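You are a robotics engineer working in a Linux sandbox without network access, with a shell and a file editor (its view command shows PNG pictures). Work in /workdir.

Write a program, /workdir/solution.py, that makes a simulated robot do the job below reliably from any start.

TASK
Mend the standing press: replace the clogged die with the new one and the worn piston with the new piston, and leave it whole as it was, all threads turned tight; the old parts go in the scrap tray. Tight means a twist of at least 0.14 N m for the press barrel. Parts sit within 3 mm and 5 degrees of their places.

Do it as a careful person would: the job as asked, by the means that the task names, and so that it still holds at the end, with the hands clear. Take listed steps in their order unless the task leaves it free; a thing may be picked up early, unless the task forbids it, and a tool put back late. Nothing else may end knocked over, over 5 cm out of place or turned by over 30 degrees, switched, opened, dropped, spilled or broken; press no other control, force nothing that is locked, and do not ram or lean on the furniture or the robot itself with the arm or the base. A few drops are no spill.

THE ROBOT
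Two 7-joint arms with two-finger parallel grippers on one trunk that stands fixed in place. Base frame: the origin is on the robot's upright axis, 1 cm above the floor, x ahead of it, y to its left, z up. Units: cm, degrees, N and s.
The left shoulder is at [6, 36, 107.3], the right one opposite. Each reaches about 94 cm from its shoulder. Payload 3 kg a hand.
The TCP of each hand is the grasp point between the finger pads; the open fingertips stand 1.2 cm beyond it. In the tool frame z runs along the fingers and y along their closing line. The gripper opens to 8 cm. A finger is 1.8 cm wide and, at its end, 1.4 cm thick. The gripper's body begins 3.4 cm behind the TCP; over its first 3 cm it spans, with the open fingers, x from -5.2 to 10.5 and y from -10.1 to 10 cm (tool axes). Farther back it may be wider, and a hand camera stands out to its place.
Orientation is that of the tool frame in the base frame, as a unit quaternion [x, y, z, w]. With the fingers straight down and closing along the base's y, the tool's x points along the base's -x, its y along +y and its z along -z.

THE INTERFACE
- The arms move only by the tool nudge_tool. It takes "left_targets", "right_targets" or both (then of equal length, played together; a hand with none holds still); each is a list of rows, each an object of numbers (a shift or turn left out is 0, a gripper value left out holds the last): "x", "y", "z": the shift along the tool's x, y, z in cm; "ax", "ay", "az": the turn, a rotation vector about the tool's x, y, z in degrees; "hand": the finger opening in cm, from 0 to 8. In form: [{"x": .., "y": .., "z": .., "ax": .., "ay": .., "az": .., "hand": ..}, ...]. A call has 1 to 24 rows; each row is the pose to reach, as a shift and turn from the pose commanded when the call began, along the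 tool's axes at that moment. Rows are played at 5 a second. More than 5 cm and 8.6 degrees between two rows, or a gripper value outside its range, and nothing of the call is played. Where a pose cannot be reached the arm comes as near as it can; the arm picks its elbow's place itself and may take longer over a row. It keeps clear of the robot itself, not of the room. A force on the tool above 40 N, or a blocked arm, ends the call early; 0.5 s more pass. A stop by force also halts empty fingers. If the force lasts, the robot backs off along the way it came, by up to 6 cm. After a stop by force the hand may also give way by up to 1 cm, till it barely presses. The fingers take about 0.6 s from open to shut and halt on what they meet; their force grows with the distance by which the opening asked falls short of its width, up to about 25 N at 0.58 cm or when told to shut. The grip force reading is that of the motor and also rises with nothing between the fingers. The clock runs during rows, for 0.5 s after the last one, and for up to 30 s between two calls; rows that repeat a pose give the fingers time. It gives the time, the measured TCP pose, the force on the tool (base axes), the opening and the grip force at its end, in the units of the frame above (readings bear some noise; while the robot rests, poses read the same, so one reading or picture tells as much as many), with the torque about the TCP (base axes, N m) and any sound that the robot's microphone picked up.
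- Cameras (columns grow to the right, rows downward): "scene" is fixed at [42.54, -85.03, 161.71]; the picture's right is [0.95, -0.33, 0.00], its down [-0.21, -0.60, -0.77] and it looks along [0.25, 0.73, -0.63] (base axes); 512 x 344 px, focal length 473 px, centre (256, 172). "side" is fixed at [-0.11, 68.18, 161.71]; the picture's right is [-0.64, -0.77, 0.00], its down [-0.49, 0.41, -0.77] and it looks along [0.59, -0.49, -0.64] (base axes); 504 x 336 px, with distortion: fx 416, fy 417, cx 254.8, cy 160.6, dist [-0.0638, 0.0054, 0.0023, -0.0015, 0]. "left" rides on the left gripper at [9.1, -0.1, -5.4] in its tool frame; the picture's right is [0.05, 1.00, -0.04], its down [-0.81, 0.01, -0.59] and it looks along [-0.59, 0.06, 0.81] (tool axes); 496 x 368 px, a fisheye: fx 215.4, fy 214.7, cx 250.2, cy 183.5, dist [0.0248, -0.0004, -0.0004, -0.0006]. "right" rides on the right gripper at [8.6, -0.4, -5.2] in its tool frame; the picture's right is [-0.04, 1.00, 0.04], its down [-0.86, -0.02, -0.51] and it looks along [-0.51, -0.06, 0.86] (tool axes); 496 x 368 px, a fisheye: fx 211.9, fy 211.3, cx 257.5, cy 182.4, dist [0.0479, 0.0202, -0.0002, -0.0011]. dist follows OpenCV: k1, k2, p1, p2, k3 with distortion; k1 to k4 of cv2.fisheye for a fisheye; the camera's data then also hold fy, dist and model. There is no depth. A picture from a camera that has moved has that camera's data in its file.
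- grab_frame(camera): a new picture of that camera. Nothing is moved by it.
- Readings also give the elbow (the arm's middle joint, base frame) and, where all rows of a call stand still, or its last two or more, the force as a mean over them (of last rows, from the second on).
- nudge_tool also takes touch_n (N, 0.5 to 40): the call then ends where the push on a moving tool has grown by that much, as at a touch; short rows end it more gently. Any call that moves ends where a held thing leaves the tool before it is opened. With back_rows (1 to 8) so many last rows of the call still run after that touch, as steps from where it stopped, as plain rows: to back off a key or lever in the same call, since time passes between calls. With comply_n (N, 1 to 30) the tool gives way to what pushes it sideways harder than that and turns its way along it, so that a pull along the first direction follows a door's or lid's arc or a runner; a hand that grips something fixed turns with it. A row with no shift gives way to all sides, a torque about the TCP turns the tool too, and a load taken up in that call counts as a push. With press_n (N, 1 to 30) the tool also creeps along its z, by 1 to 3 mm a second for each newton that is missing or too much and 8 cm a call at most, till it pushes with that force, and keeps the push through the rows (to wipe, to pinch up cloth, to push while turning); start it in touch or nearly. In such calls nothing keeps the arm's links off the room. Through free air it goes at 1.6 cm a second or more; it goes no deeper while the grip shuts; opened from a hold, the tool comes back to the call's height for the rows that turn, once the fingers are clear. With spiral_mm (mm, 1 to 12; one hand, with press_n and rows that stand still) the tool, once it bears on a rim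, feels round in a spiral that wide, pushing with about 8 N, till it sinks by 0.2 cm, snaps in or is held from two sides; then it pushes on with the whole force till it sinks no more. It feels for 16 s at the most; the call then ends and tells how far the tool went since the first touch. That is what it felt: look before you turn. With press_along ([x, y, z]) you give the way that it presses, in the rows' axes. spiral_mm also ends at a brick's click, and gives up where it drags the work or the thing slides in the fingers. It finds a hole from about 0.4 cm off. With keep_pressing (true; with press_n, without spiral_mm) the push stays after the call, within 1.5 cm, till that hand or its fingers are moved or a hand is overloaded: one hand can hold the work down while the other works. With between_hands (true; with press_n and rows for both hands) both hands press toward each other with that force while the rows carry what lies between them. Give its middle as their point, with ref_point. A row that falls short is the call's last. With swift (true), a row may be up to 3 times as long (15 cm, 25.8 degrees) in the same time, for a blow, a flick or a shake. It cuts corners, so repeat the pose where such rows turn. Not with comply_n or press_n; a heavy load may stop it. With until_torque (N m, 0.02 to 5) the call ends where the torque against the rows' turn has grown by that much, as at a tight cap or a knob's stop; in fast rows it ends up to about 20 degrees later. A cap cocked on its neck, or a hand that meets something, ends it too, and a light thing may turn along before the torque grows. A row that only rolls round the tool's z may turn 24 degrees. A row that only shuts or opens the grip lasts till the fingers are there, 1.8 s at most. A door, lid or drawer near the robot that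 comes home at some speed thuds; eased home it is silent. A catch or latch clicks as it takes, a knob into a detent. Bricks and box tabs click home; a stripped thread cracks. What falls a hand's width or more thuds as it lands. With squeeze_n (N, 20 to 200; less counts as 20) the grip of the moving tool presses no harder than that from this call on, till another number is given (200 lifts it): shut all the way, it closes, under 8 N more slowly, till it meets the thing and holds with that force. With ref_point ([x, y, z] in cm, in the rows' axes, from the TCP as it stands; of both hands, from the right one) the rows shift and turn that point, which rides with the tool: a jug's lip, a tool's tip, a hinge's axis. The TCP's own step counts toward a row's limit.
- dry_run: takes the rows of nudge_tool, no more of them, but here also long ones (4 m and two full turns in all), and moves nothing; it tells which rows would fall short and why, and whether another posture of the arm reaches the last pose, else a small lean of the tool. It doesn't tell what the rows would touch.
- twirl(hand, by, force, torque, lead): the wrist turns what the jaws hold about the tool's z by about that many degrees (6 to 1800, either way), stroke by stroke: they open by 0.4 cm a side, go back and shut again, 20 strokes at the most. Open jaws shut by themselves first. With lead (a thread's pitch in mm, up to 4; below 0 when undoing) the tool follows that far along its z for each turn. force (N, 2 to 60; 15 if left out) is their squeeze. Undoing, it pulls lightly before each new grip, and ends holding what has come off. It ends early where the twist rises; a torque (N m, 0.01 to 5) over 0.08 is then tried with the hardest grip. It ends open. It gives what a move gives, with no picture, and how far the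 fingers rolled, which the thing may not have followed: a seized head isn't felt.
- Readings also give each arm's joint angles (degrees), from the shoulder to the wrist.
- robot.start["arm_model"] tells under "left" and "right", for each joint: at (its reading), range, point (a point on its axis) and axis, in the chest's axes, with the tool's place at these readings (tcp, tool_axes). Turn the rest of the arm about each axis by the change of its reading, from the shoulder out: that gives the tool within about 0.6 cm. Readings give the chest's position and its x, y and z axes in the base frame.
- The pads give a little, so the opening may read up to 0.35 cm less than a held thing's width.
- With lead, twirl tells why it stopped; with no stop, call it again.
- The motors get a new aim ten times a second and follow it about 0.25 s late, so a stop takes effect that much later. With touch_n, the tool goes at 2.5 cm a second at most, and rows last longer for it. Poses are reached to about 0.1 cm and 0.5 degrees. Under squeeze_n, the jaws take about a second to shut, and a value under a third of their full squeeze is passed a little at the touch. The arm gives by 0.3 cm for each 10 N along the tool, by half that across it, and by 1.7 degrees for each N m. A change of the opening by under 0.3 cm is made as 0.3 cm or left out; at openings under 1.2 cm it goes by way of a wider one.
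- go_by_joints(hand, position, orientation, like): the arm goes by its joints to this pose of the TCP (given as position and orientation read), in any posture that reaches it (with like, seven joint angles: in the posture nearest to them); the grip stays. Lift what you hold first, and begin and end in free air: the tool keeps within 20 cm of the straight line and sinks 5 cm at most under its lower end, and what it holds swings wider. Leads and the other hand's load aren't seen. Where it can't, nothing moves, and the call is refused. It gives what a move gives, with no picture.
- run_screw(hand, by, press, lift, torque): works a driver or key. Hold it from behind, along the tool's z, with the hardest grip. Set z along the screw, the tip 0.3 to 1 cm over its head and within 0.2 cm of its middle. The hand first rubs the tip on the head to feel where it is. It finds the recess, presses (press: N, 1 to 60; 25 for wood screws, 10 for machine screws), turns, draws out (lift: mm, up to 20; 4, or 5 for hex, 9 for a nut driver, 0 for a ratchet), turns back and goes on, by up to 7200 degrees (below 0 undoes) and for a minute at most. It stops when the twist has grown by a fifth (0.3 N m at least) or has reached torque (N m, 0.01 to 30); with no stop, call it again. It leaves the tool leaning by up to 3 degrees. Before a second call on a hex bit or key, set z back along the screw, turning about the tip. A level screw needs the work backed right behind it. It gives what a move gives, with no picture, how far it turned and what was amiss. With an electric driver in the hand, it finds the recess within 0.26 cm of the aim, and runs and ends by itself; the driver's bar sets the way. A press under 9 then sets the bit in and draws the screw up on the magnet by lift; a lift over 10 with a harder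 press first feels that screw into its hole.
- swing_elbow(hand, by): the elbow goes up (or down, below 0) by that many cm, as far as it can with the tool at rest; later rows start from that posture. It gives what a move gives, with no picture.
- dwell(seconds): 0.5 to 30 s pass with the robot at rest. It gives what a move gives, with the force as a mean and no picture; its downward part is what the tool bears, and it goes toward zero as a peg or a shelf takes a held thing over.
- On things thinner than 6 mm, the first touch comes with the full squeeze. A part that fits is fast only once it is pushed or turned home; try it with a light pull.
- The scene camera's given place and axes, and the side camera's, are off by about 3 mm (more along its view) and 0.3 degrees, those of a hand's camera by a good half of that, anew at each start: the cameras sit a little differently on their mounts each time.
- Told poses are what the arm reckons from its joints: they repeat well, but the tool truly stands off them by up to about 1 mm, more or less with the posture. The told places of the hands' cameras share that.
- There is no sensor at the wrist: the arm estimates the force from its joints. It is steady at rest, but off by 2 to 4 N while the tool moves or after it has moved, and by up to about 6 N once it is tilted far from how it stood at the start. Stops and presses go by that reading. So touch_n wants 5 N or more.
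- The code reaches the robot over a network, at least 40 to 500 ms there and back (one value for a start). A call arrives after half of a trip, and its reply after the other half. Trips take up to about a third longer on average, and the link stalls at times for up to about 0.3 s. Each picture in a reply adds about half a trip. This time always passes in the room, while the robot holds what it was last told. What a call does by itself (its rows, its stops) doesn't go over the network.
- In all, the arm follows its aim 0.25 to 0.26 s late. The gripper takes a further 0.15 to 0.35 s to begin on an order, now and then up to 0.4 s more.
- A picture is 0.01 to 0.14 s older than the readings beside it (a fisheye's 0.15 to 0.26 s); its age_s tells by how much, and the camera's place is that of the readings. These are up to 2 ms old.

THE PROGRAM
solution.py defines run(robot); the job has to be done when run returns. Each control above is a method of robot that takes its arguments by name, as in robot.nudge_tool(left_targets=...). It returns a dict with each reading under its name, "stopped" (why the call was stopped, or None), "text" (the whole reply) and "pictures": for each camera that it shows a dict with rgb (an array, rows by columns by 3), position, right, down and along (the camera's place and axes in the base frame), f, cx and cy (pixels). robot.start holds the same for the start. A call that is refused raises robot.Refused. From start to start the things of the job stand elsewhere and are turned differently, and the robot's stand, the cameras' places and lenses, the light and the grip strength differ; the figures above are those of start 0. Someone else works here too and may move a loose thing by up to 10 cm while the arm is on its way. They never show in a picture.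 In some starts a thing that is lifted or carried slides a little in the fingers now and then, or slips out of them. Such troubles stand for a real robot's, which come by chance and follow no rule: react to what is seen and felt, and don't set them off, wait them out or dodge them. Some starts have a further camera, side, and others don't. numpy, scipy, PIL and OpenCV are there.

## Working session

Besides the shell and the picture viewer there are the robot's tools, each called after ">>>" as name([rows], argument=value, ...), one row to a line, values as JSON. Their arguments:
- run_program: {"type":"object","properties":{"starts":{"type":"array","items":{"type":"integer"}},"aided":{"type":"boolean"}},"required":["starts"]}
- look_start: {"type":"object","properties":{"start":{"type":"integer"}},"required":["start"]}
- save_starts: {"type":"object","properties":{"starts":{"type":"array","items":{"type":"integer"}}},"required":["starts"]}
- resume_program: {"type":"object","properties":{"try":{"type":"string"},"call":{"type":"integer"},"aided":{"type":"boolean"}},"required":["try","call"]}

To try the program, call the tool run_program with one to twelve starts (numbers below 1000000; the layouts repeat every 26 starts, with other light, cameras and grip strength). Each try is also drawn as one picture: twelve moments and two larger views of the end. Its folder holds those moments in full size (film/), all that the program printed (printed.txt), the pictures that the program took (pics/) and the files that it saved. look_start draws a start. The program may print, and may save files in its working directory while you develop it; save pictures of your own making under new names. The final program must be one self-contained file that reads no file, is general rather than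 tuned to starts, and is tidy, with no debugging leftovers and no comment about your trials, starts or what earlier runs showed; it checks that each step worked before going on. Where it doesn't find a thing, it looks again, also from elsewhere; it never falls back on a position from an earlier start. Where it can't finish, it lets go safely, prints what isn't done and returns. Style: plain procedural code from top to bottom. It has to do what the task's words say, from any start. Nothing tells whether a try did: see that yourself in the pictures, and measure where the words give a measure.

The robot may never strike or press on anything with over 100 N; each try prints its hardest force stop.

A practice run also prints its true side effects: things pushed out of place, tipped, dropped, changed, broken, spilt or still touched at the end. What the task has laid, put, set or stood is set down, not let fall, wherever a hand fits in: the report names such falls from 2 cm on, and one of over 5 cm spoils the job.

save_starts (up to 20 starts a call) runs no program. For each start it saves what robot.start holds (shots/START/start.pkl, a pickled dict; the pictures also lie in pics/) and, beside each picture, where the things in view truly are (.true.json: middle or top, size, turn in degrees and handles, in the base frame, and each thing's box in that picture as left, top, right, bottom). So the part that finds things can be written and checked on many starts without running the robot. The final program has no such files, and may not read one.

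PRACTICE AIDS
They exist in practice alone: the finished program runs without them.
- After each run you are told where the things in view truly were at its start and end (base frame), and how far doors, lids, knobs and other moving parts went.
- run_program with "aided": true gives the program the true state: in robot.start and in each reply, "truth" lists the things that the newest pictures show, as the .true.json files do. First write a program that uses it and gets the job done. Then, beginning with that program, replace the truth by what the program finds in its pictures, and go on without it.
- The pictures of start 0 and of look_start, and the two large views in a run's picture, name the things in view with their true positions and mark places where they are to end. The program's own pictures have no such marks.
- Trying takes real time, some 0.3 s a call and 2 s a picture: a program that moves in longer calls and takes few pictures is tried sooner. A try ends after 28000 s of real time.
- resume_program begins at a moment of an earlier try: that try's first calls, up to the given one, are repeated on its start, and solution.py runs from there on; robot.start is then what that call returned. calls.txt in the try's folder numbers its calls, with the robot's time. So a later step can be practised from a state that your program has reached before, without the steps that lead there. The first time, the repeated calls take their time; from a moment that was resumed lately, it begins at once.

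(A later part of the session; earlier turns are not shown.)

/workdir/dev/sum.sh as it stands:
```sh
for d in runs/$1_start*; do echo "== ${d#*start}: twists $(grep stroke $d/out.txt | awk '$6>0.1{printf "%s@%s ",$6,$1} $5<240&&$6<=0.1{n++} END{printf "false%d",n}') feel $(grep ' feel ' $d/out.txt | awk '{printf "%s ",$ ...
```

>>> run_program(starts=[105,109,113,116,117,118,122,123,124,125,127,128], aided=true)

```text
start 105: the program ran to its end; ended at 1129 s after 741 calls; force stops 0; side effects: none; picture: runs/018_start105/film.png
truly, at the start (base frame, cm): press stand middle [72.2, 3.9, 81.6], turned -110.0 degrees; new die middle [81.9, 26.1, 74.5], turned -169.0 degrees; new piston middle [82.2, 32.2, 77.3], turned -56.0 degrees; press bar middle [72.2, 3.9, 88.1], turned -110.0 degrees; press barrel middle [72.2, 3.9, 81.9], turned -110.0 degrees; worn piston middle [72.2, 3.9, 83.8], turned -110.0 degrees; scrap tray top [71.7, -19.9, 74.1], turned -112.0 degrees; scrap tray middle [71.7, -19.9, 75.1], turned -112.0 degrees; metal ring mould middle [78.8, 0.7, 74.7], turned -98.0 degrees; spares block middle [70.6, 27.9, 75.2], turned -84.0 degrees; metal ring mould middle [86.3, -29.7, 74.7], turned 143.0 degrees; square tray middle [71.9, -45.1, 75.1], turned -87.0 degrees
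truly, at the end (base frame, cm): press stand middle [72.5, 4.0, 81.6], turned -110.0 degrees; new die middle [72.4, 4.0, 79.5], turned -159.0 degrees; new piston middle [72.5, 4.0, 83.8], turned -86.0 degrees; press bar middle [72.5, 3.9, 88.1], turned -110.0 degrees; press barrel middle [72.5, 4.0, 81.9], turned -98.0 degrees; clogged die middle [74.6, -21.1, 74.8], turned 170.0 degrees; worn piston middle [68.5, -20.9, 77.7], turned -120.0 degrees; scrap tray top [71.7, -19.9, 74.1], turned -112.0 degrees; folded red t-shirt middle [73.2, 49.0, 76.9], turned -88.0 degrees; square tray middle [71.9, -45.1, 75.1], turned -87.0 degrees; folded white t-shirt middle [72.9, 49.3, 74.8], turned -90.0 degrees; spares block middle [70.6, 27.9, 75.2], turned -84.0 degrees
The press is mended. | 742 calls 1290 s

start 109: the program ran to its end; ended at 1024 s after 598 calls; force stops 0; side effects: none; picture: runs/018_start109/film.png
truly, at the start (base frame, cm): press stand middle [66.4, -9.2, 81.6], turned -92.0 degrees; new die middle [74.5, 12.0, 76.0], turned -143.0 degrees; new piston middle [79.0, 16.6, 77.5], turned -170.0 degrees; press bar middle [66.4, -9.2, 87.6], turned -92.0 degrees; press barrel middle [66.4, -9.2, 81.8], turned -92.0 degrees; worn piston middle [66.4, -9.2, 83.6], turned -92.0 degrees; scrap tray top [76.9, -32.6, 74.6], turned -89.0 degrees; spares block middle [72.4, 14.5, 75.5], turned -95.0 degrees; square tray middle [62.3, -54.3, 75.6], turned -98.0 degrees; folded red t-shirt middle [77.2, 35.4, 77.3], turned -96.0 degrees
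truly, at the end (base frame, cm): press stand middle [66.4, -8.9, 81.6], turned -98.0 degrees; new die middle [66.5, -8.9, 79.6], turned -110.0 degrees; new piston middle [66.5, -8.9, 83.6], turned 172.0 degrees; press bar middle [66.4, -8.9, 87.6], turned -98.0 degrees; press barrel middle [66.4, -8.9, 81.8], turned -79.0 degrees; clogged die middle [73.7, -32.5, 75.3], turned -142.0 degrees; worn piston middle [80.3, -29.2, 77.9], turned -121.0 degrees; scrap tray top [76.9, -32.6, 74.6], turned -89.0 degrees; square tray middle [62.3, -54.3, 75.6], turned -98.0 degrees; folded red t-shirt middle [77.2, 35.4, 77.3], turned -96.0 degrees
The press is mended. | 599 calls 1119 s

start 113: the program ran to its end; ended at 1003 s after 579 calls; force stops 0; side effects: none; picture: runs/018_start113/film.png
truly, at the start (base frame, cm): press stand middle [66.5, -0.9, 81.5], turned -107.0 degrees; new die middle [76.3, 25.4, 74.0], turned 68.0 degrees; new piston middle [86.1, 24.4, 78.3], turned 81.0 degrees; press bar middle [66.5, -0.9, 88.4], turned -107.0 degrees; press barrel middle [66.5, -0.9, 81.8], turned -107.0 degrees; worn piston middle [66.5, -0.9, 83.9], turned -107.0 degrees; scrap tray top [67.6, -26.0, 73.6], turned -103.0 degrees; scrap tray middle [67.6, -26.0, 74.5], turned -103.0 degrees; square tray middle [60.2, -47.7, 74.5], turned -110.0 degrees; metal ring mould middle [81.2, -35.7, 74.2], turned 152.0 degrees; spares block middle [81.4, 20.4, 74.7], turned -111.0 degrees; metal ring mould middle [76.5, -6.9, 74.2], turned -112.0 degrees; folded red t-shirt middle [82.7, 41.4, 76.3], turned -102.0 degrees
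truly, at the end (base frame, cm): press stand middle [66.7, -0.9, 81.5], turned -107.0 degrees; new die middle [66.6, -0.9, 79.3], turned 31.0 degrees; new piston middle [66.7, -0.9, 83.9], turned 73.0 degrees; press bar middle [66.7, -0.9, 88.4], turned -107.0 degrees; press barrel middle [66.7, -0.9, 81.8], turned 101.0 degrees; clogged die middle [71.3, -26.5, 74.3], turned -150.0 degrees; worn piston middle [65.3, -22.7, 77.4], turned -120.0 degrees; scrap tray top [67.6, -26.0, 73.6], turned -103.0 degrees; square tray middle [60.2, -47.7, 74.5], turned -110.0 degrees; scrap tray middle [67.6, -26.0, 74.5], turned -103.0 degrees
The press is mended. | 580 calls 1076 s

start 116: the program ran to its end; ended at 1202 s after 620 calls; force stops 0; side effects: none; picture: runs/018_start116/film.png
truly, at the start (base frame, cm): press stand middle [63.5, 0.9, 81.2], turned -90.0 degrees; new die middle [66.1, 18.5, 73.9], turned 27.0 degrees; new piston middle [74.9, 29.2, 78.1], turned -160.0 degrees; press bar middle [63.5, 0.9, 87.9], turned -90.0 degrees; press barrel middle [63.5, 0.9, 81.5], turned -90.0 degrees; worn piston middle [63.5, 0.9, 83.5], turned -90.0 degrees; scrap tray top [73.1, -23.0, 73.5], turned -92.0 degrees; spares block middle [72.2, 26.8, 74.6], turned -78.0 degrees; folded red t-shirt middle [66.7, 46.6, 76.2], turned -85.0 degrees; scrap tray middle [73.1, -23.0, 74.6], turned -92.0 degrees; metal ring mould middle [74.9, -1.3, 74.1], turned -95.0 degrees; folded white t-shirt middle [66.4, 47.0, 74.2], turned -87.0 degrees
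truly, at the end (base frame, cm): press stand middle [63.5, 1.0, 81.2], turned -90.0 degrees; new die middle [63.5, 1.0, 79.1], turned 87.0 degrees; new piston middle [63.5, 1.0, 83.5], turned 169.0 degrees; press bar middle [82.4, 16.4, 74.7], turned 44.0 degrees; press barrel middle [63.5, 1.0, 81.5], turned -52.0 degrees; clogged die middle [75.8, -23.1, 74.3], turned -161.0 degrees; worn piston middle [70.1, -24.1, 77.2], turned -101.0 degrees; scrap tray top [73.1, -23.0, 73.5], turned -92.0 degrees; folded red t-shirt middle [66.7, 46.6, 76.2], turned -85.0 degrees; folded white t-shirt middle [66.4, 47.0, 74.2], turned -87.0 degrees; square tray middle [70.4, -45.8, 74.5], turned -83.0 degrees
Stopped, as the bar is nowhere to be seen. Not done: install bar, inspect bar, scrap worn  | 621 calls 1280 s

start 117: the program ran to its end; ended at 345 s after 183 calls; force stops 0; side effects: none; picture: runs/018_start117/film.png
truly, at the start (base frame, cm): press stand middle [63.7, 13.2, 81.9], turned -83.0 degrees; new die middle [81.6, 19.7, 74.6], turned 10.0 degrees; new piston middle [77.3, 24.1, 78.7], turned -74.0 degrees; press bar middle [63.7, 13.2, 88.6], turned -83.0 degrees; press barrel middle [63.7, 13.2, 82.2], turned -83.0 degrees; worn piston middle [63.7, 13.2, 84.2], turned -83.0 degrees; scrap tray top [74.9, -21.0, 74.2], turned -88.0 degrees; scrap tray middle [74.9, -21.0, 75.1], turned -88.0 degrees; folded red t-shirt middle [71.9, 48.1, 76.9], turned -86.0 degrees; metal ring mould middle [78.7, -0.1, 74.8], turned -97.0 degrees; spares block middle [75.7, 24.8, 75.3], turned -109.0 degrees; folded white t-shirt middle [71.6, 48.4, 74.8], turned -89.0 degrees
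truly, at the end (base frame, cm): press stand middle [63.7, 13.2, 81.9], turned -83.0 degrees; new die middle [81.6, 19.7, 74.6], turned 10.0 degrees; new piston middle [77.3, 24.1, 78.7], turned -74.0 degrees; press bar middle [63.7, 13.2, 88.6], turned -83.0 degrees; press barrel middle [63.7, 13.2, 82.2], turned -83.0 degrees; worn piston middle [63.7, 13.2, 84.2], turned -83.0 degrees; scrap tray top [74.9, -21.0, 74.2], turned -88.0 degrees; folded red t-shirt middle [71.9, 48.1, 76.9], turned -86.0 degrees; folded white t-shirt middle [71.6, 48.4, 74.8], turned -89.0 degrees; square tray middle [72.9, -44.9, 75.2], turned -82.0 degrees
Stopped, as the new piston is nowhere to be seen. Not done: survey, put_aside bar, scrap w | 184 calls 386 s

start 118: the program ran to its end; ended at 1151 s after 748 calls; force stops 0; side effects: none; picture: runs/018_start118/film.png
truly, at the start (base frame, cm): press stand middle [62.9, 12.1, 82.3], turned -72.0 degrees; new die middle [71.2, 35.1, 76.7], turned -31.0 degrees; new piston middle [62.7, 32.1, 78.2], turned 150.0 degrees; press bar middle [62.9, 12.1, 88.5], turned -72.0 degrees; press barrel middle [62.9, 12.1, 82.6], turned -72.0 degrees; worn piston middle [62.9, 12.1, 84.4], turned -72.0 degrees; scrap tray top [80.5, -8.3, 75.2], turned -62.0 degrees; spares block middle [67.5, 37.9, 76.2], turned -69.0 degrees; folded red t-shirt middle [58.3, 56.1, 77.9], turned -76.0 degrees; folded white t-shirt middle [58.0, 56.4, 75.9], turned -79.0 degrees
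truly, at the end (base frame, cm): press stand middle [63.0, 12.5, 82.3], turned -72.0 degrees; new piston middle [63.0, 12.6, 84.4], turned 168.0 degrees; press bar middle [63.0, 12.6, 88.5], turned -72.0 degrees; press barrel middle [63.0, 12.5, 82.6], turned -25.0 degrees; clogged die middle [79.3, -6.2, 75.9], turned -10.0 degrees; worn piston middle [79.0, -11.7, 78.6], turned -90.0 degrees; scrap tray top [80.5, -8.3, 75.2], turned -62.0 degrees; folded red t-shirt middle [58.3, 56.1, 77.9], turned -76.0 degrees; folded white t-shirt middle [58.0, 56.4, 75.9], turned -79.0 degrees; spares block middle [67.5, 37.9, 76.2], turned -69.0 degrees
The press is mended. | 749 calls 1260 s

start 122: the program ran to its end; ended at 1114 s after 560 calls; force stops 0; side effects: none; picture: runs/018_start122/film.png
truly, at the start (base frame, cm): press stand middle [65.4, 9.3, 81.6], turned -76.0 degrees; new die middle [66.6, 28.3, 75.0], turned -172.0 degrees; new piston middle [77.4, 35.7, 78.7], turned -73.0 degrees; press bar middle [65.4, 9.3, 87.5], turned -76.0 degrees; press barrel middle [65.4, 9.3, 81.8], turned -76.0 degrees; worn piston middle [65.4, 9.3, 83.6], turned -76.0 degrees; scrap tray top [80.8, -10.3, 74.7], turned -88.0 degrees; folded red t-shirt middle [67.3, 54.8, 77.5], turned -83.0 degrees; spares block middle [74.5, 35.9, 75.7], turned -83.0 degrees; folded white t-shirt middle [66.9, 55.2, 75.4], turned -86.0 degrees; scrap tray middle [80.8, -10.3, 75.7], turned -88.0 degrees
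truly, at the end (base frame, cm): press stand middle [65.6, 9.4, 81.6], turned -78.0 degrees; new die middle [65.6, 9.4, 79.7], turned -150.0 degrees; new piston middle [65.6, 9.4, 83.6], turned -100.0 degrees; press bar middle [65.5, 9.4, 87.5], turned -78.0 degrees; press barrel middle [65.6, 9.4, 81.8], turned 12.0 degrees; clogged die middle [77.6, -10.1, 75.4], turned 73.0 degrees; worn piston middle [82.6, -11.4, 78.0], turned -110.0 degrees; scrap tray top [80.8, -10.3, 74.7], turned -88.0 degrees; folded red t-shirt middle [67.3, 54.8, 77.5], turned -83.0 degrees; folded white t-shirt middle [66.9, 55.2, 75.4], turned -86.0 degrees; square tray middle [73.1, -38.1, 75.7], turned -89.0 degrees; spares block middle [74.5, 35.9, 75.7], turned -83.0 degrees
The press is mended. | 561 calls 1168 s

start 123: the program ran to its end; ended at 1392 s after 857 calls; force stops 0; side effects: none; picture: runs/018_start123/film.png
truly, at the start (base frame, cm): press stand middle [68.0, 7.2, 82.9], turned -116.0 degrees; new die middle [78.1, 22.9, 76.7], turned 176.0 degrees; new piston middle [84.4, 23.5, 79.7], turned 94.0 degrees; press bar middle [68.0, 7.2, 89.6], turned -116.0 degrees; press barrel middle [68.0, 7.2, 83.2], turned -116.0 degrees; worn piston middle [68.0, 7.2, 85.2], turned -116.0 degrees; scrap tray top [72.0, -19.6, 75.1], turned -95.0 degrees; scrap tray middle [72.0, -19.6, 76.0], turned -95.0 degrees; square tray middle [61.7, -40.4, 76.0], turned -103.0 degrees; metal ring mould middle [81.1, -34.1, 75.8], turned 167.0 degrees; metal ring mould middle [78.6, -0.7, 75.8], turned -112.0 degrees; ring post middle [91.2, -36.6, 81.2], turned -111.0 degrees
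truly, at the end (base frame, cm): press stand middle [67.4, 7.3, 82.9], turned -114.0 degrees; new die middle [67.5, 7.3, 80.7], turned -88.0 degrees; new piston middle [67.4, 7.3, 85.2], turned 78.0 degrees; press bar middle [71.1, -1.8, 76.9], turned -119.0 degrees; press barrel middle [67.4, 7.3, 83.1], turned -141.0 degrees; clogged die middle [75.4, -19.7, 75.8], turned -130.0 degrees; worn piston middle [67.9, -17.6, 78.8], turned -130.0 degrees; scrap tray top [72.0, -19.6, 75.1], turned -95.0 degrees; square tray middle [61.7, -40.4, 76.0], turned -103.0 degrees
put_aside bar: there is no way to move the bar | 858 calls 1515 s

start 124: the program ran to its end; ended at 1195 s after 659 calls; force stops 0; side effects: none; picture: runs/018_start124/film.png
truly, at the start (base frame, cm): press stand middle [73.1, 12.0, 81.2], turned -73.0 degrees; new die middle [72.0, 39.6, 74.5], turned -131.0 degrees; new piston middle [77.9, 33.9, 74.5], turned 87.0 degrees; press bar middle [73.1, 12.0, 87.9], turned -73.0 degrees; press barrel middle [73.1, 12.0, 81.5], turned -73.0 degrees; worn piston middle [73.1, 12.0, 83.5], turned -73.0 degrees; scrap tray top [74.6, -12.2, 73.5], turned -90.0 degrees; spares block middle [67.6, 35.3, 74.6], turned -74.0 degrees; folded red t-shirt middle [61.0, 56.1, 76.2], turned -78.0 degrees; scrap tray middle [74.6, -12.2, 74.4], turned -90.0 degrees; folded white t-shirt middle [60.7, 56.4, 74.2], turned -80.0 degrees
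truly, at the end (base frame, cm): press stand middle [73.1, 12.1, 81.2], turned -72.0 degrees; new die middle [73.2, 12.0, 79.1], turned -172.0 degrees; new piston middle [73.1, 12.0, 83.5], turned -71.0 degrees; press bar middle [73.1, 12.0, 87.9], turned -72.0 degrees; press barrel middle [73.1, 12.1, 81.5], turned 36.0 degrees; clogged die middle [72.3, -10.8, 74.2], turned -30.0 degrees; worn piston middle [77.7, -13.2, 77.2], turned -160.0 degrees; scrap tray top [74.6, -12.2, 73.5], turned -90.0 degrees; folded red t-shirt middle [61.0, 56.1, 76.2], turned -78.0 degrees; folded white t-shirt middle [60.7, 56.4, 74.2], turned -80.0 degrees; spares block middle [67.3, 35.2, 74.6], turned -74.0 degrees
The press is mended. | 660 calls 1337 s

start 125: the program ran to its end; ended at 1815 s after 1003 calls; force stops 0; side effects: none; picture: runs/018_start125/film.png
truly, at the start (base frame, cm): press stand middle [77.2, 15.3, 80.8], turned -73.0 degrees; new die middle [67.7, 35.6, 75.1], turned -140.0 degrees; new piston middle [76.1, 38.6, 76.7], turned -45.0 degrees; press bar middle [77.2, 15.3, 87.1], turned -73.0 degrees; press barrel middle [77.2, 15.3, 81.1], turned -73.0 degrees; worn piston middle [77.2, 15.3, 83.0], turned -73.0 degrees; scrap tray top [74.2, -10.1, 73.6], turned -74.0 degrees; spares block middle [69.7, 37.5, 74.6], turned -73.0 degrees; scrap tray middle [74.2, -10.1, 74.5], turned -74.0 degrees; folded red t-shirt middle [66.3, 57.3, 76.3], turned -83.0 degrees; folded white t-shirt middle [66.0, 57.6, 74.2], turned -85.0 degrees; square tray middle [73.1, -33.4, 74.7], turned -84.0 degrees
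truly, at the end (base frame, cm): press stand middle [77.5, 15.6, 80.8], turned -78.0 degrees; new die middle [77.5, 15.6, 78.9], turned 111.0 degrees; new piston middle [77.5, 15.7, 83.0], turned -63.0 degrees; press bar middle [77.5, 15.7, 87.2], turned -78.0 degrees; press barrel middle [77.5, 15.6, 81.1], turned 144.0 degrees; clogged die middle [77.6, -9.1, 74.3], turned -145.0 degrees; worn piston middle [70.5, -7.6, 77.1], turned -97.0 degrees; scrap tray top [74.2, -10.1, 73.6], turned -74.0 degrees; folded red t-shirt middle [66.3, 57.3, 76.3], turned -83.0 degrees; folded white t-shirt middle [66.0, 57.6, 74.2], turned -85.0 degrees; spares block middle [69.7, 37.5, 74.6], turned -73.0 degrees; square tray middle [73.1, -33.4, 74.7], turned -84.0 degrees
The press is mended. | 1004 calls 1823 s

start 127: the program ran to its end; ended at 1109 s after 642 calls; force stops 0; side effects: none; picture: runs/018_start127/film.png
truly, at the start (base frame, cm): press stand middle [59.8, 14.9, 82.1], turned -79.0 degrees; new die middle [72.2, 30.8, 75.8], turned 178.0 degrees; new piston middle [68.4, 27.4, 78.9], turned 122.0 degrees; press bar middle [59.8, 14.9, 89.1], turned -79.0 degrees; press barrel middle [59.8, 14.9, 82.5], turned -79.0 degrees; worn piston middle [59.8, 14.9, 84.5], turned -79.0 degrees; scrap tray top [71.7, -8.1, 74.2], turned -97.0 degrees; scrap tray middle [71.7, -8.1, 75.2], turned -97.0 degrees; spares block middle [69.5, 34.1, 75.3], turned -91.0 degrees; folded red t-shirt middle [61.6, 54.7, 76.9], turned -79.0 degrees; folded white t-shirt middle [61.3, 55.1, 74.8], turned -81.0 degrees; metal ring mould middle [87.2, -15.8, 74.8], turned -155.0 degrees; metal ring mould middle [74.7, 7.9, 74.8], turned -89.0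 degrees; square tray middle [74.7, -35.2, 75.2], turned -80.0 degrees
truly, at the end (base frame, cm): press stand middle [60.0, 14.9, 82.1], turned -79.0 degrees; new die middle [60.0, 14.9, 80.0], turned 119.0 degrees; new piston middle [60.0, 14.9, 84.5], turned 113.0 degrees; press bar middle [60.0, 14.9, 89.1], turned -79.0 degrees; press barrel middle [60.0, 14.9, 82.4], turned 139.0 degrees; clogged die middle [72.3, -5.3, 75.0], turned -61.0 degrees; worn piston middle [75.0, -11.1, 78.0], turned -100.0 degrees; scrap tray top [71.7, -8.1, 74.2], turned -97.0 degrees; folded red t-shirt middle [61.6, 54.7, 76.9], turned -79.0 degrees; folded white t-shirt middle [61.3, 55.1, 74.8], turned -81.0 degrees; spares block middle [69.5, 34.2, 75.3], turned -91.0 degrees; square tray middle [74.7, -35.2, 75.2], turned -80.0 degrees
The press is mended. | 643 calls 1205 s

start 128: the program ran to its end; ended at 928 s after 558 calls; force stops 0; side effects: none; picture: runs/018_start128/film.png
truly, at the start (base frame, cm): press stand middle [63.8, 5.1, 82.2], turned -93.0 degrees; new die middle [72.1, 26.3, 76.1], turned 26.0 degrees; new piston middle [73.3, 35.0, 77.7], turned -19.0 degrees; press bar middle [63.8, 5.1, 88.9], turned -93.0 degrees; press barrel middle [63.8, 5.1, 82.5], turned -93.0 degrees; worn piston middle [63.8, 5.1, 84.5], turned -93.0 degrees; scrap tray top [76.0, -18.0, 74.4], turned -87.0 degrees; spares block middle [71.7, 26.9, 75.5], turned -47.0 degrees; folded red t-shirt middle [62.6, 50.2, 77.2], turned -81.0 degrees; folded white t-shirt middle [62.3, 50.5, 75.1], turned -83.0 degrees; scrap tray middle [76.0, -18.0, 75.4], turned -87.0 degrees
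truly, at the end (base frame, cm): press stand middle [63.9, 5.0, 82.2], turned -93.0 degrees; new die middle [63.9, 4.9, 80.1], turned 32.0 degrees; new piston middle [64.0, 4.9, 84.5], turned -52.0 degrees; press bar middle [64.0, 4.9, 88.9], turned -93.0 degrees; press barrel middle [63.9, 5.0, 82.5], turned -3.0 degrees; clogged die middle [75.9, -14.7, 75.2], turned -70.0 degrees; worn piston middle [79.5, -21.1, 78.1], turned -130.0 degrees; scrap tray top [76.0, -18.0, 74.4], turned -87.0 degrees; folded red t-shirt middle [62.6, 50.2, 77.2], turned -81.0 degrees; folded white t-shirt middle [62.3, 50.5, 75.1], turned -83.0 degrees; square tray middle [72.7, -40.2, 75.5], turned -82.0 degrees; spares block middle [71.7, 26.9, 75.5], turned -47.0 degrees
The press is mended. | 559 calls 1061 s
```

```bash
cd /workdir && sh dev/sum.sh 018 | uniq -f1 | cut -c1-170
```

```text
== 105: twists 0.18@639 0.26@652 false0 feel 0.41 0.00 -0.00 0.03 0.00  pecks 3 24 2 3 3 bumps 
== 109: twists 0.15@440 0.18@451 0.11@461 0.12@472 0.25@483 false0 feel 0.35 -0.01 0.00 0.02 0.02  pecks 4 2 3 3 bumps 
   526 install bar: not seen in place: bar
== 113: twists 0.31@463 false1 feel 0.26 0.01 0.01 0.02 0.04  pecks 3 2 3 3 bumps 
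== 116: twists 0.28@434 false0 feel -0.31 -0.00 -0.01 0.02  pecks 3 2 3 0 bumps 
   491 install bar: the left hand stopped on its way ( the held thing left the tool; the commanded pose is now t
   515 install bar: there is no way to move the bar
   618 Stopped, as the bar is nowhere to be seen. Not done: install bar, inspect bar, scrap worn piston, scrap c
== 117: twists false0 feel 0.18  pecks 0 bumps 
   181 Stopped, as the new piston is nowhere to be seen. Not done: survey, put_aside bar, scrap worn piston, uns
== 118: twists 0.25@655 false0 feel -0.03 0.01 -0.01 0.01 0.00  pecks 4 24 6 3 3 bumps 
== 122: twists 0.17@420 0.19@430 0.24@441 false0 feel -0.11 -0.01 -0.01 0.01 -0.01  pecks 3 2 3 0 3 bumps 
   488 install bar: the left hand stopped on its way ( the held thing left the tool; the commanded pose is now t
== 123: twists 0.12@160 0.35@486 false3 feel -0.04 0.02 -0.01 0.03 0.50  pecks 3 2 3 22 14 14 bumps 
   640 install bar: the bar isn't felt in its seat
   802 install bar: there is no way to move the bar
== 124: twists 0.23@510 false5 feel 0.06 -0.02 -0.03 0.01 0.00  pecks 3 2 3 3 bumps 2.32@327 
== 125: twists 0.36@809 false1 feel 0.08 0.00 -0.01 0.01 -0.01  pecks 11 5 3 19 bumps 
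   272 scrap clogged die: the left hand stopped on its way ( the held thing left the tool; the commanded pose is
   295 scrap clogged die: there is no way to move the clogged die
== 127: twists 0.21@534 0.16@543 0.35@552 false2 feel -0.08 0.02 0.00 0.01 -0.01  pecks 3 3 3 3 bumps 
   323 tighten barrel: not seen in place: barrel
== 128: twists 0.23@462 false1 feel 0.41 -0.03 -0.01 0.01 0.01  pecks 3 2 3 3 bumps 
```

```bash
cd /workdir && wc -l src/*.py && cat src/a_motion.py src/b_vision.py
```

```text
  150 src/a_motion.py
  194 src/b_vision.py
   94 src/c_fit.py
  285 src/d_find.py
  245 src/e_plan.py
  225 src/f_watch.py
  445 src/g_job.py
 1638 total
"""Mend the standing press: a new die and a new piston go in, the old ones go in the scrap tray.

Lengths are in cm and angles in degrees. Every thing is a few boxes and cylinders whose edges are
fitted to the hand cameras' pictures; every fit of one part in another is checked by touch.
"""
from types import SimpleNamespace

import cv2
import numpy as np
from scipy import ndimage
from scipy.spatial.transform import Rotation

UP = np.array([0.0, 0.0, 1.0])
SHOULDER = {"left": np.array([6.0, 36.0, 107.3]), "right": np.array([6.0, -36.0, 107.3])}
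SIDE = {"left": 1.0, "right": -1.0}
FINGERTIP = 1.22
HARDEST = 200

cell = SimpleNamespace()


class Stuck(Exception):
    """A step of the job cannot be done."""


class Mishap(Exception):
    """One try at a step went wrong."""


# ---------------------------------------------------------------- geometry

def unit(v):
    return v / (np.linalg.norm(v, axis=-1, keepdims=True) + 1e-12)


def length(v):
    return np.linalg.norm(v, axis=-1)


def wrap(angle, low=-180.0):
    return (angle - low) % 360.0 + low


def turn(vector):
    return Rotation.from_rotvec(np.array(vector, float), degrees=True).as_matrix()


def turn_vector(axes):
    return Rotation.from_matrix(axes).as_rotvec(degrees=True)


def swing(a, b):
    """The rotation vector that takes direction a to direction b the short way."""
    normal = np.cross(a, b)
    return unit(normal) * np.degrees(np.arctan2(length(normal), a @ b))


def heading(yaw):
    return np.array([np.cos(np.radians(yaw)), np.sin(np.radians(yaw)), 0.0])


def bearing(v):
    return np.degrees(np.arctan2(v[..., 1], v[..., 0]))


def at_height(point, z):
    return np.array([point[0], point[1], z])


def facing(yaw, lean=(0.0, 0.0, 0.0)):
    """Tool axes with the fingers down and the camera looking along yaw, then tipped by lean."""
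    return turn(lean) @ turn(UP * yaw) @ np.diag([-1.0, 1.0, -1.0])


def yaw_and_lean(hand, point, axes):
    """The inverse of facing, with the yaw counted within the wrist's range."""
    lean = swing(-UP, axes[:, 2])
    outward = bearing(point - SHOULDER[hand])
    yaw = bearing(-(turn(-lean) @ axes)[:, 0])
    return outward + SIDE[hand] * wrap(SIDE[hand] * (yaw - outward), -225.0), lean


# ---------------------------------------------------------------- arm motion

def tool(hand):
    """The measured place and axes of a hand's TCP."""
    axes = Rotation.from_quat(cell.reading[hand + "_orientation"]).as_matrix()
    return np.array(cell.reading[hand + "_position"], float), axes


def opening(hand):
    return cell.reading[hand + "_gripper_width"]


def play(hand, poses, width=None, **options):
    """Play base-frame poses as one call and keep track of the commanded pose. Gives the stop."""
    start, start_axes = cell.aim[hand]
    rows = []
    for point, axes in poses:
        numbers = np.r_[(point - start) @ start_axes, turn_vector(start_axes.T @ axes)]
        rows.append(dict(zip(("x", "y", "z", "ax", "ay", "az"), numbers.round(4).tolist())))
        if width is not None:
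            rows[-1]["hand"] = float(width)
    cell.reading = cell.robot.nudge_tool(**{hand + "_targets": rows}, **options)
    point, axes = tool(hand)
    miss, twist = poses[-1][0] - point, turn_vector(poses[-1][1] @ axes.T)
    if cell.reading["stopped"] or length(miss) > 0.25 or length(twist) > 1.2:
        cell.aim[hand] = point, axes
    else:
        cell.aim[hand] = point + 0.5 * miss, turn(0.5 * twist) @ axes
    return cell.reading["stopped"]


def line(hand, start, end, step, spin=7.0):
    """Poses from one pose to another, turning the way the wrist can."""
    yaw_a, lean_a = yaw_and_lean(hand, *start)
    yaw_b, lean_b = yaw_and_lean(hand, *end)
    angle = np.hypot(yaw_b - yaw_a, 1.3 * length(lean_b - lean_a))
    count = int(max(1, np.ceil(length(end[0] - start[0]) / step), np.ceil(angle / spin)))
    return [(start[0] + t * (end[0] - start[0]),
             facing(yaw_a + t * (yaw_b - yaw_a), lean_a + t * (lean_b - lean_a)))
            for t in np.arange(1, count + 1) / count]


def move(hand, point, axes=None, step=3.0, **options):
    """Go straight to a pose. Gives None on arrival, else why the tool stopped."""
    axes = cell.aim[hand][1] if axes is None else axes
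    while True:
        poses = line(hand, cell.aim[hand], (point, axes), step)
        stop = play(hand, poses[:24], **options)
        if not stop and length(tool(hand)[0] - poses[:24][-1][0]) > 1.0:
            stop = "the arm fell short"
        if stop or len(poses) <= 24:
            return stop


def settle(hand, point, axes, within=0.035):
    """Trim the pose until the readings agree with it."""
    for _ in range(4):
        here, here_axes = tool(hand)
        if length((here - point) * [1, 1, 0.5]) < within and length(turn_vector(axes @ here_axes.T)) < 7 * within:
            return
        play(hand, [(point, axes)])


def grip(hand, width, squeeze=HARDEST):
    """Drive the fingers to an opening and give the opening that they reach."""
    cell.reading = cell.robot.nudge_tool(**{hand + "_targets": [{"hand": float(width)}] * 2}, squeeze_n=squeeze)
    return opening(hand)


# ---------------------------------------------------------------- shapes of the things

def box(x, y, z):
    spans = np.array([s if np.ndim(s) else (-s, s) for s in (x, y, z)], float)
    return "box", spans.mean(1), (spans[:, 1] - spans[:, 0]) / 2


def cylinder(radius, z, x=0.0, kind="cylinder"):
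    return kind, np.array([x, 0.0, sum(z) / 2]), np.array([radius, radius, (z[1] - z[0]) / 2])


def hole(radius, z, x=0.0):
    return cylinder(radius, (z, z), x, "hole")


# Proportions of a press whose bar is 27 long; the true size is measured.
ROD_X, ROD_TOP, NECK_TOP = 11.5, 15.4, 5.45
SHAPES = {
    "stand": [box(13.5, 3.0, (3.0, 4.6)), box((-13, -10), 4.5, (0, 3.0)),
              box((10, 13), 4.5, (0, 3.0)), cylinder(1.84, (4.6, NECK_TOP)),
              cylinder(0.39, (4.6, ROD_TOP), -ROD_X), cylinder(0.39, (4.6, ROD_TOP), ROD_X)],
    "bar": [box(13.5, 1.5, 0.7), hole(0.49, 0.7, -ROD_X), hole(0.49, 0.7, ROD_X)],
    "barrel": [cylinder(2.22, (-3.4, -1.2)), cylinder(1.53, (-1.2, 3.4)), hole(1.3, 3.4)],
    "piston": [cylinder(1.19, (-3.5, 2.15)), cylinder(1.5, (2.15, 3.5))],
    "die": [cylinder(1.5, (-0.7, 0.7))],
    "block": [box(7.0, 4.0, (0, 1.2)), cylinder(1.88, (1.2, 2.8), 3.5), hole(1.27, 2.8, 3.5)],
}
BEVEL = {"die": 0.045, "barrel": 0.02}


def thing(shape, point, axes=np.eye(3)):
    return dict(solids=SHAPES[shape], shape=shape, point=np.array(point, float), axes=axes, scale=cell.scale)


def to_base(item, points):
    return item["point"] + (np.asarray(points) * item["scale"]) @ item["axes"].T


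def to_own(item, points):
    return (points - item["point"]) @ item["axes"] / item["scale"]


def hand_solids(width):
    """The fingers and the front of the gripper's body, in tool axes."""
    solids = [box(2.2, 10.1, (-10.0, -3.4))]
    for side in (-1, 1):
        for inner, outer, z in ((0.0, 1.45, (0.0, FINGERTIP)), (0.0, 2.3, (-1.5, 0.0)), (0.3, 3.2, (-3.4, -1.5))):
            solids.append(box(1.0, sorted((side * (width / 2 + inner), side * (width / 2 + outer))), z))
    return solids


def screened(item, eye, points, skin=0.03):
    """Which points have a solid of the item between them and the eye."""
    start = to_own(item, eye)
    rays = to_own(item, points) - start + 1e-9
    found = np.zeros(len(points), bool)
    for kind, middle, half in item["solids"]:
        if kind == "hole":
            continue
        origin, half = start - middle, half - skin - BEVEL.get(item["shape"], 0.0)
        planes = np.stack([(-half - origin) / rays, (half - origin) / rays])
        enter, leave = planes.min(0), planes.max(0)
        if kind == "cylinder":
            square = (rays[:, :2] ** 2).sum(1)
            nearest = -(rays[:, :2] @ origin[:2]) / square
            chord = np.sqrt(np.maximum(nearest ** 2 - (origin[:2] @ origin[:2] - half[0] ** 2) / square, 0))
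            enter[:, 0], leave[:, 0] = nearest - chord, nearest + chord
        found |= np.maximum(enter.max(1), 0) < np.minimum(leave.min(1), 1)
    return found


def outline(item, eye, spacing):
    """Points and directions along the item's edges as seen from the eye, in its own axes."""
    eye = to_own(item, eye)
    points, directions, segments = [], [], []
    for kind, middle, half in item["solids"]:
        if kind == "box":
            for k in range(3):
                for signs in ((0, 1, 1), (0, 1, -1), (0, -1, 1), (0, -1, -1)):
                    segments.append((middle + half * np.roll(signs, k), half * np.eye(3)[k]))
            continue
        angles = np.linspace(0, 2 * np.pi, max(10, int(12 * half[0] / spacing)), endpoint=False)
        ring = np.stack([np.cos(angles), np.sin(angles), 0 * angles], 1)
        bevel = BEVEL.get(item["shape"], 0.0) * (kind == "cylinder")
        for end in {bevel - half[2], half[2] - bevel}:
            points.append(middle + (half[0] - bevel) * ring + end * UP)
            directions.append(np.cross(UP, ring))
        spread = np.degrees(np.arccos(min(1.0, half[0] / length((eye - middle)[:2]))))
        if kind == "cylinder" and spread > 20:
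            for side in (-1, 1):
                segments.append((middle + half[0] * heading(bearing(eye - middle) + side * spread), half * UP))
    for middle, half in segments:
        count = max(2, int(2 * length(half) / spacing))
        points.append(middle + np.outer((np.arange(count) + 0.5) / count * 2 - 1, half))
        directions.append(np.tile(unit(half), (count, 1)))
    return np.vstack(points), np.vstack(directions)


# ---------------------------------------------------------------- pictures

def camera(view):
    """The place and axes of a view's camera, with the correction found for its bracket."""
    trim = cell.trim[view["hand"]]
    return view["eye"] + view["tool"][1] @ trim[:3], view["axes"] @ turn(trim[3:])


def project(view, points):
    eye, axes = camera(view)
    local = (points - eye) @ axes
    off_axis = length(local[..., :2]) + 1e-9
    angle = np.minimum(np.arctan2(off_axis, local[..., 2]), 1.5)
    bent = angle * np.polyval(np.r_[view["dist"][::-1], 1.0], angle ** 2)
    return local[..., :2] * (bent / off_axis)[..., None] * view["focal"] + view["centre"]


def sample(image, pixels):
    flat = pixels.reshape(-1, 2).astype(np.float32)
    grid = np.resize(flat, (len(flat) // 1000 + 1, 1000, 2))
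    values = cv2.remap(image, grid, None, cv2.INTER_LINEAR).reshape((-1,) + image.shape[2:])
    return values[:len(flat)].reshape(pixels.shape[:-1] + image.shape[2:])


def ramp(values, zero, one):
    return np.clip((values - zero) / (one - zero), 0, 1)


def covered(view, item):
    """The pixels that an item covers."""
    mask = np.zeros(view["rgb"].shape[:2], np.uint8)
    for kind, middle, half in item["solids"]:
        # The lens bends long boxes, so they are drawn piece by piece.
        way = np.eye(3)[half.argmax()]
        count = int(np.ceil(half.max() / 2)) if kind == "box" else 1
        piece = half * (1 - way + way / count)
        for k in range(1 - count, count, 2):
            solid = kind, middle + k * way * piece, piece
            pixels = project(view, to_base(item, outline(dict(item, solids=[solid]), view["eye"], 0.4)[0]))
            cv2.fillConvexPoly(mask, cv2.convexHull(pixels.round().astype(np.int32)), 1)
    return mask > 0


def make_view(hand, picture):
    """A hand camera's picture with its geometry. The white gripper in it tells the colour cast."""
    point, axes = tool(hand)
    view = dict(hand=hand, tool=(point, axes), eye=np.array(picture["position"], float),
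                axes=np.stack([picture[k] for k in ("right", "down", "along")], 1), dist=np.array(picture["dist"]),
                focal=np.array([picture["f"], picture["fy"]]), centre=np.array([picture["cx"], picture["cy"]]),
                rgb=picture["rgb"].astype(np.float32))
    rows, columns = np.indices(view["rgb"].shape[:2])
    lens = np.hypot(columns - picture["cx"], rows - picture["cy"]) < 0.48 * rows.shape[1]
    gripper = dict(point=point, axes=axes, scale=1.0, solids=hand_solids(opening(hand)))
    view["clear"] = ndimage.binary_erosion(lens & ~covered(view, gripper), iterations=3).astype(np.float32)
    body = lens & covered(view, dict(gripper, solids=[box(1.2, 6.0, (-7.0, -3.9))]))
    logs = np.log(cv2.GaussianBlur(view["rgb"], (0, 0), 0.8) + 4)
    view.update(red=logs[..., 0] - logs[..., 1], blue=logs[..., 2] - logs[..., 1], light=logs.mean(2))
    if body.any() and len(cell.casts[hand]) < 10:
        cell.casts[hand].append([np.median(view["red"][body]), np.median(view["blue"][body])])
    return view


def look(hand):
    """A fresh view, taken once the lagging camera has caught up with the arm."""
    cell.reading = cell.robot.dwell(seconds=0.5)
    return make_view(hand, cell.robot.grab_frame(camera=hand)["pictures"][hand])


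def colour_map(view, colour):
    """How well each pixel has one of the colours of the job's things (0 to 1)."""
    cast = np.mean(cell.casts[view["hand"]], 0).tolist()
    red, blue, light = view["red"] - cast[0], view["blue"] - cast[1], view["light"]
    glare = ramp(light, 5.33, 5.43)
    warm, purple = red - blue, red + blue
    table = ramp(warm, -0.17, -0.3) * ramp(blue, -0.2, -0.08) * (1 - glare)
    if colour == "table":
        return table
    if colour == "wood":
        return ramp(red, 0.12, 0.22) * ramp(blue, -0.65, -0.45)
    if colour == "red":
        return ramp(red, 0.2, 0.3) * ramp(purple, 0.08, 0.22)
    if colour == "tan":
        return ramp(warm, 0.02, 0.12) * ramp(red, 0.3, 0.2) * ramp(blue, -0.45, -0.3)
    if colour == "pink":
        return ramp(purple, 0.08, 0.2) * ramp(blue, -0.06, 0.03) * ramp(red, 0.0, 0.1)
    light = light - np.average(light, weights=table * view["clear"] + 1e-6)
    if colour == "brass":
        brass = ramp(purple, -0.15, -0.35) * ramp(red, -0.3, -0.15)
        return np.maximum(brass, glare * ndimage.maximum_filter(brass, 25))
    if colour == "white":
        return ramp(np.abs(warm + 0.04), 0.24, 0.14) * ramp(np.abs(purple), 0.22, 0.12) * ramp(light, -0.8, -0.4)
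    # Tarnished brass, with pale plugs in its holes.
    light = ndimage.grey_opening(light, 5)
    return ramp(warm - 0.1 * light, 0.0, 0.12) * ramp(red, 0.32, 0.22) * ramp(np.abs(purple + 0.22), 0.38, 0.24) \
        * ramp(light, 0.35, 0.12)
```

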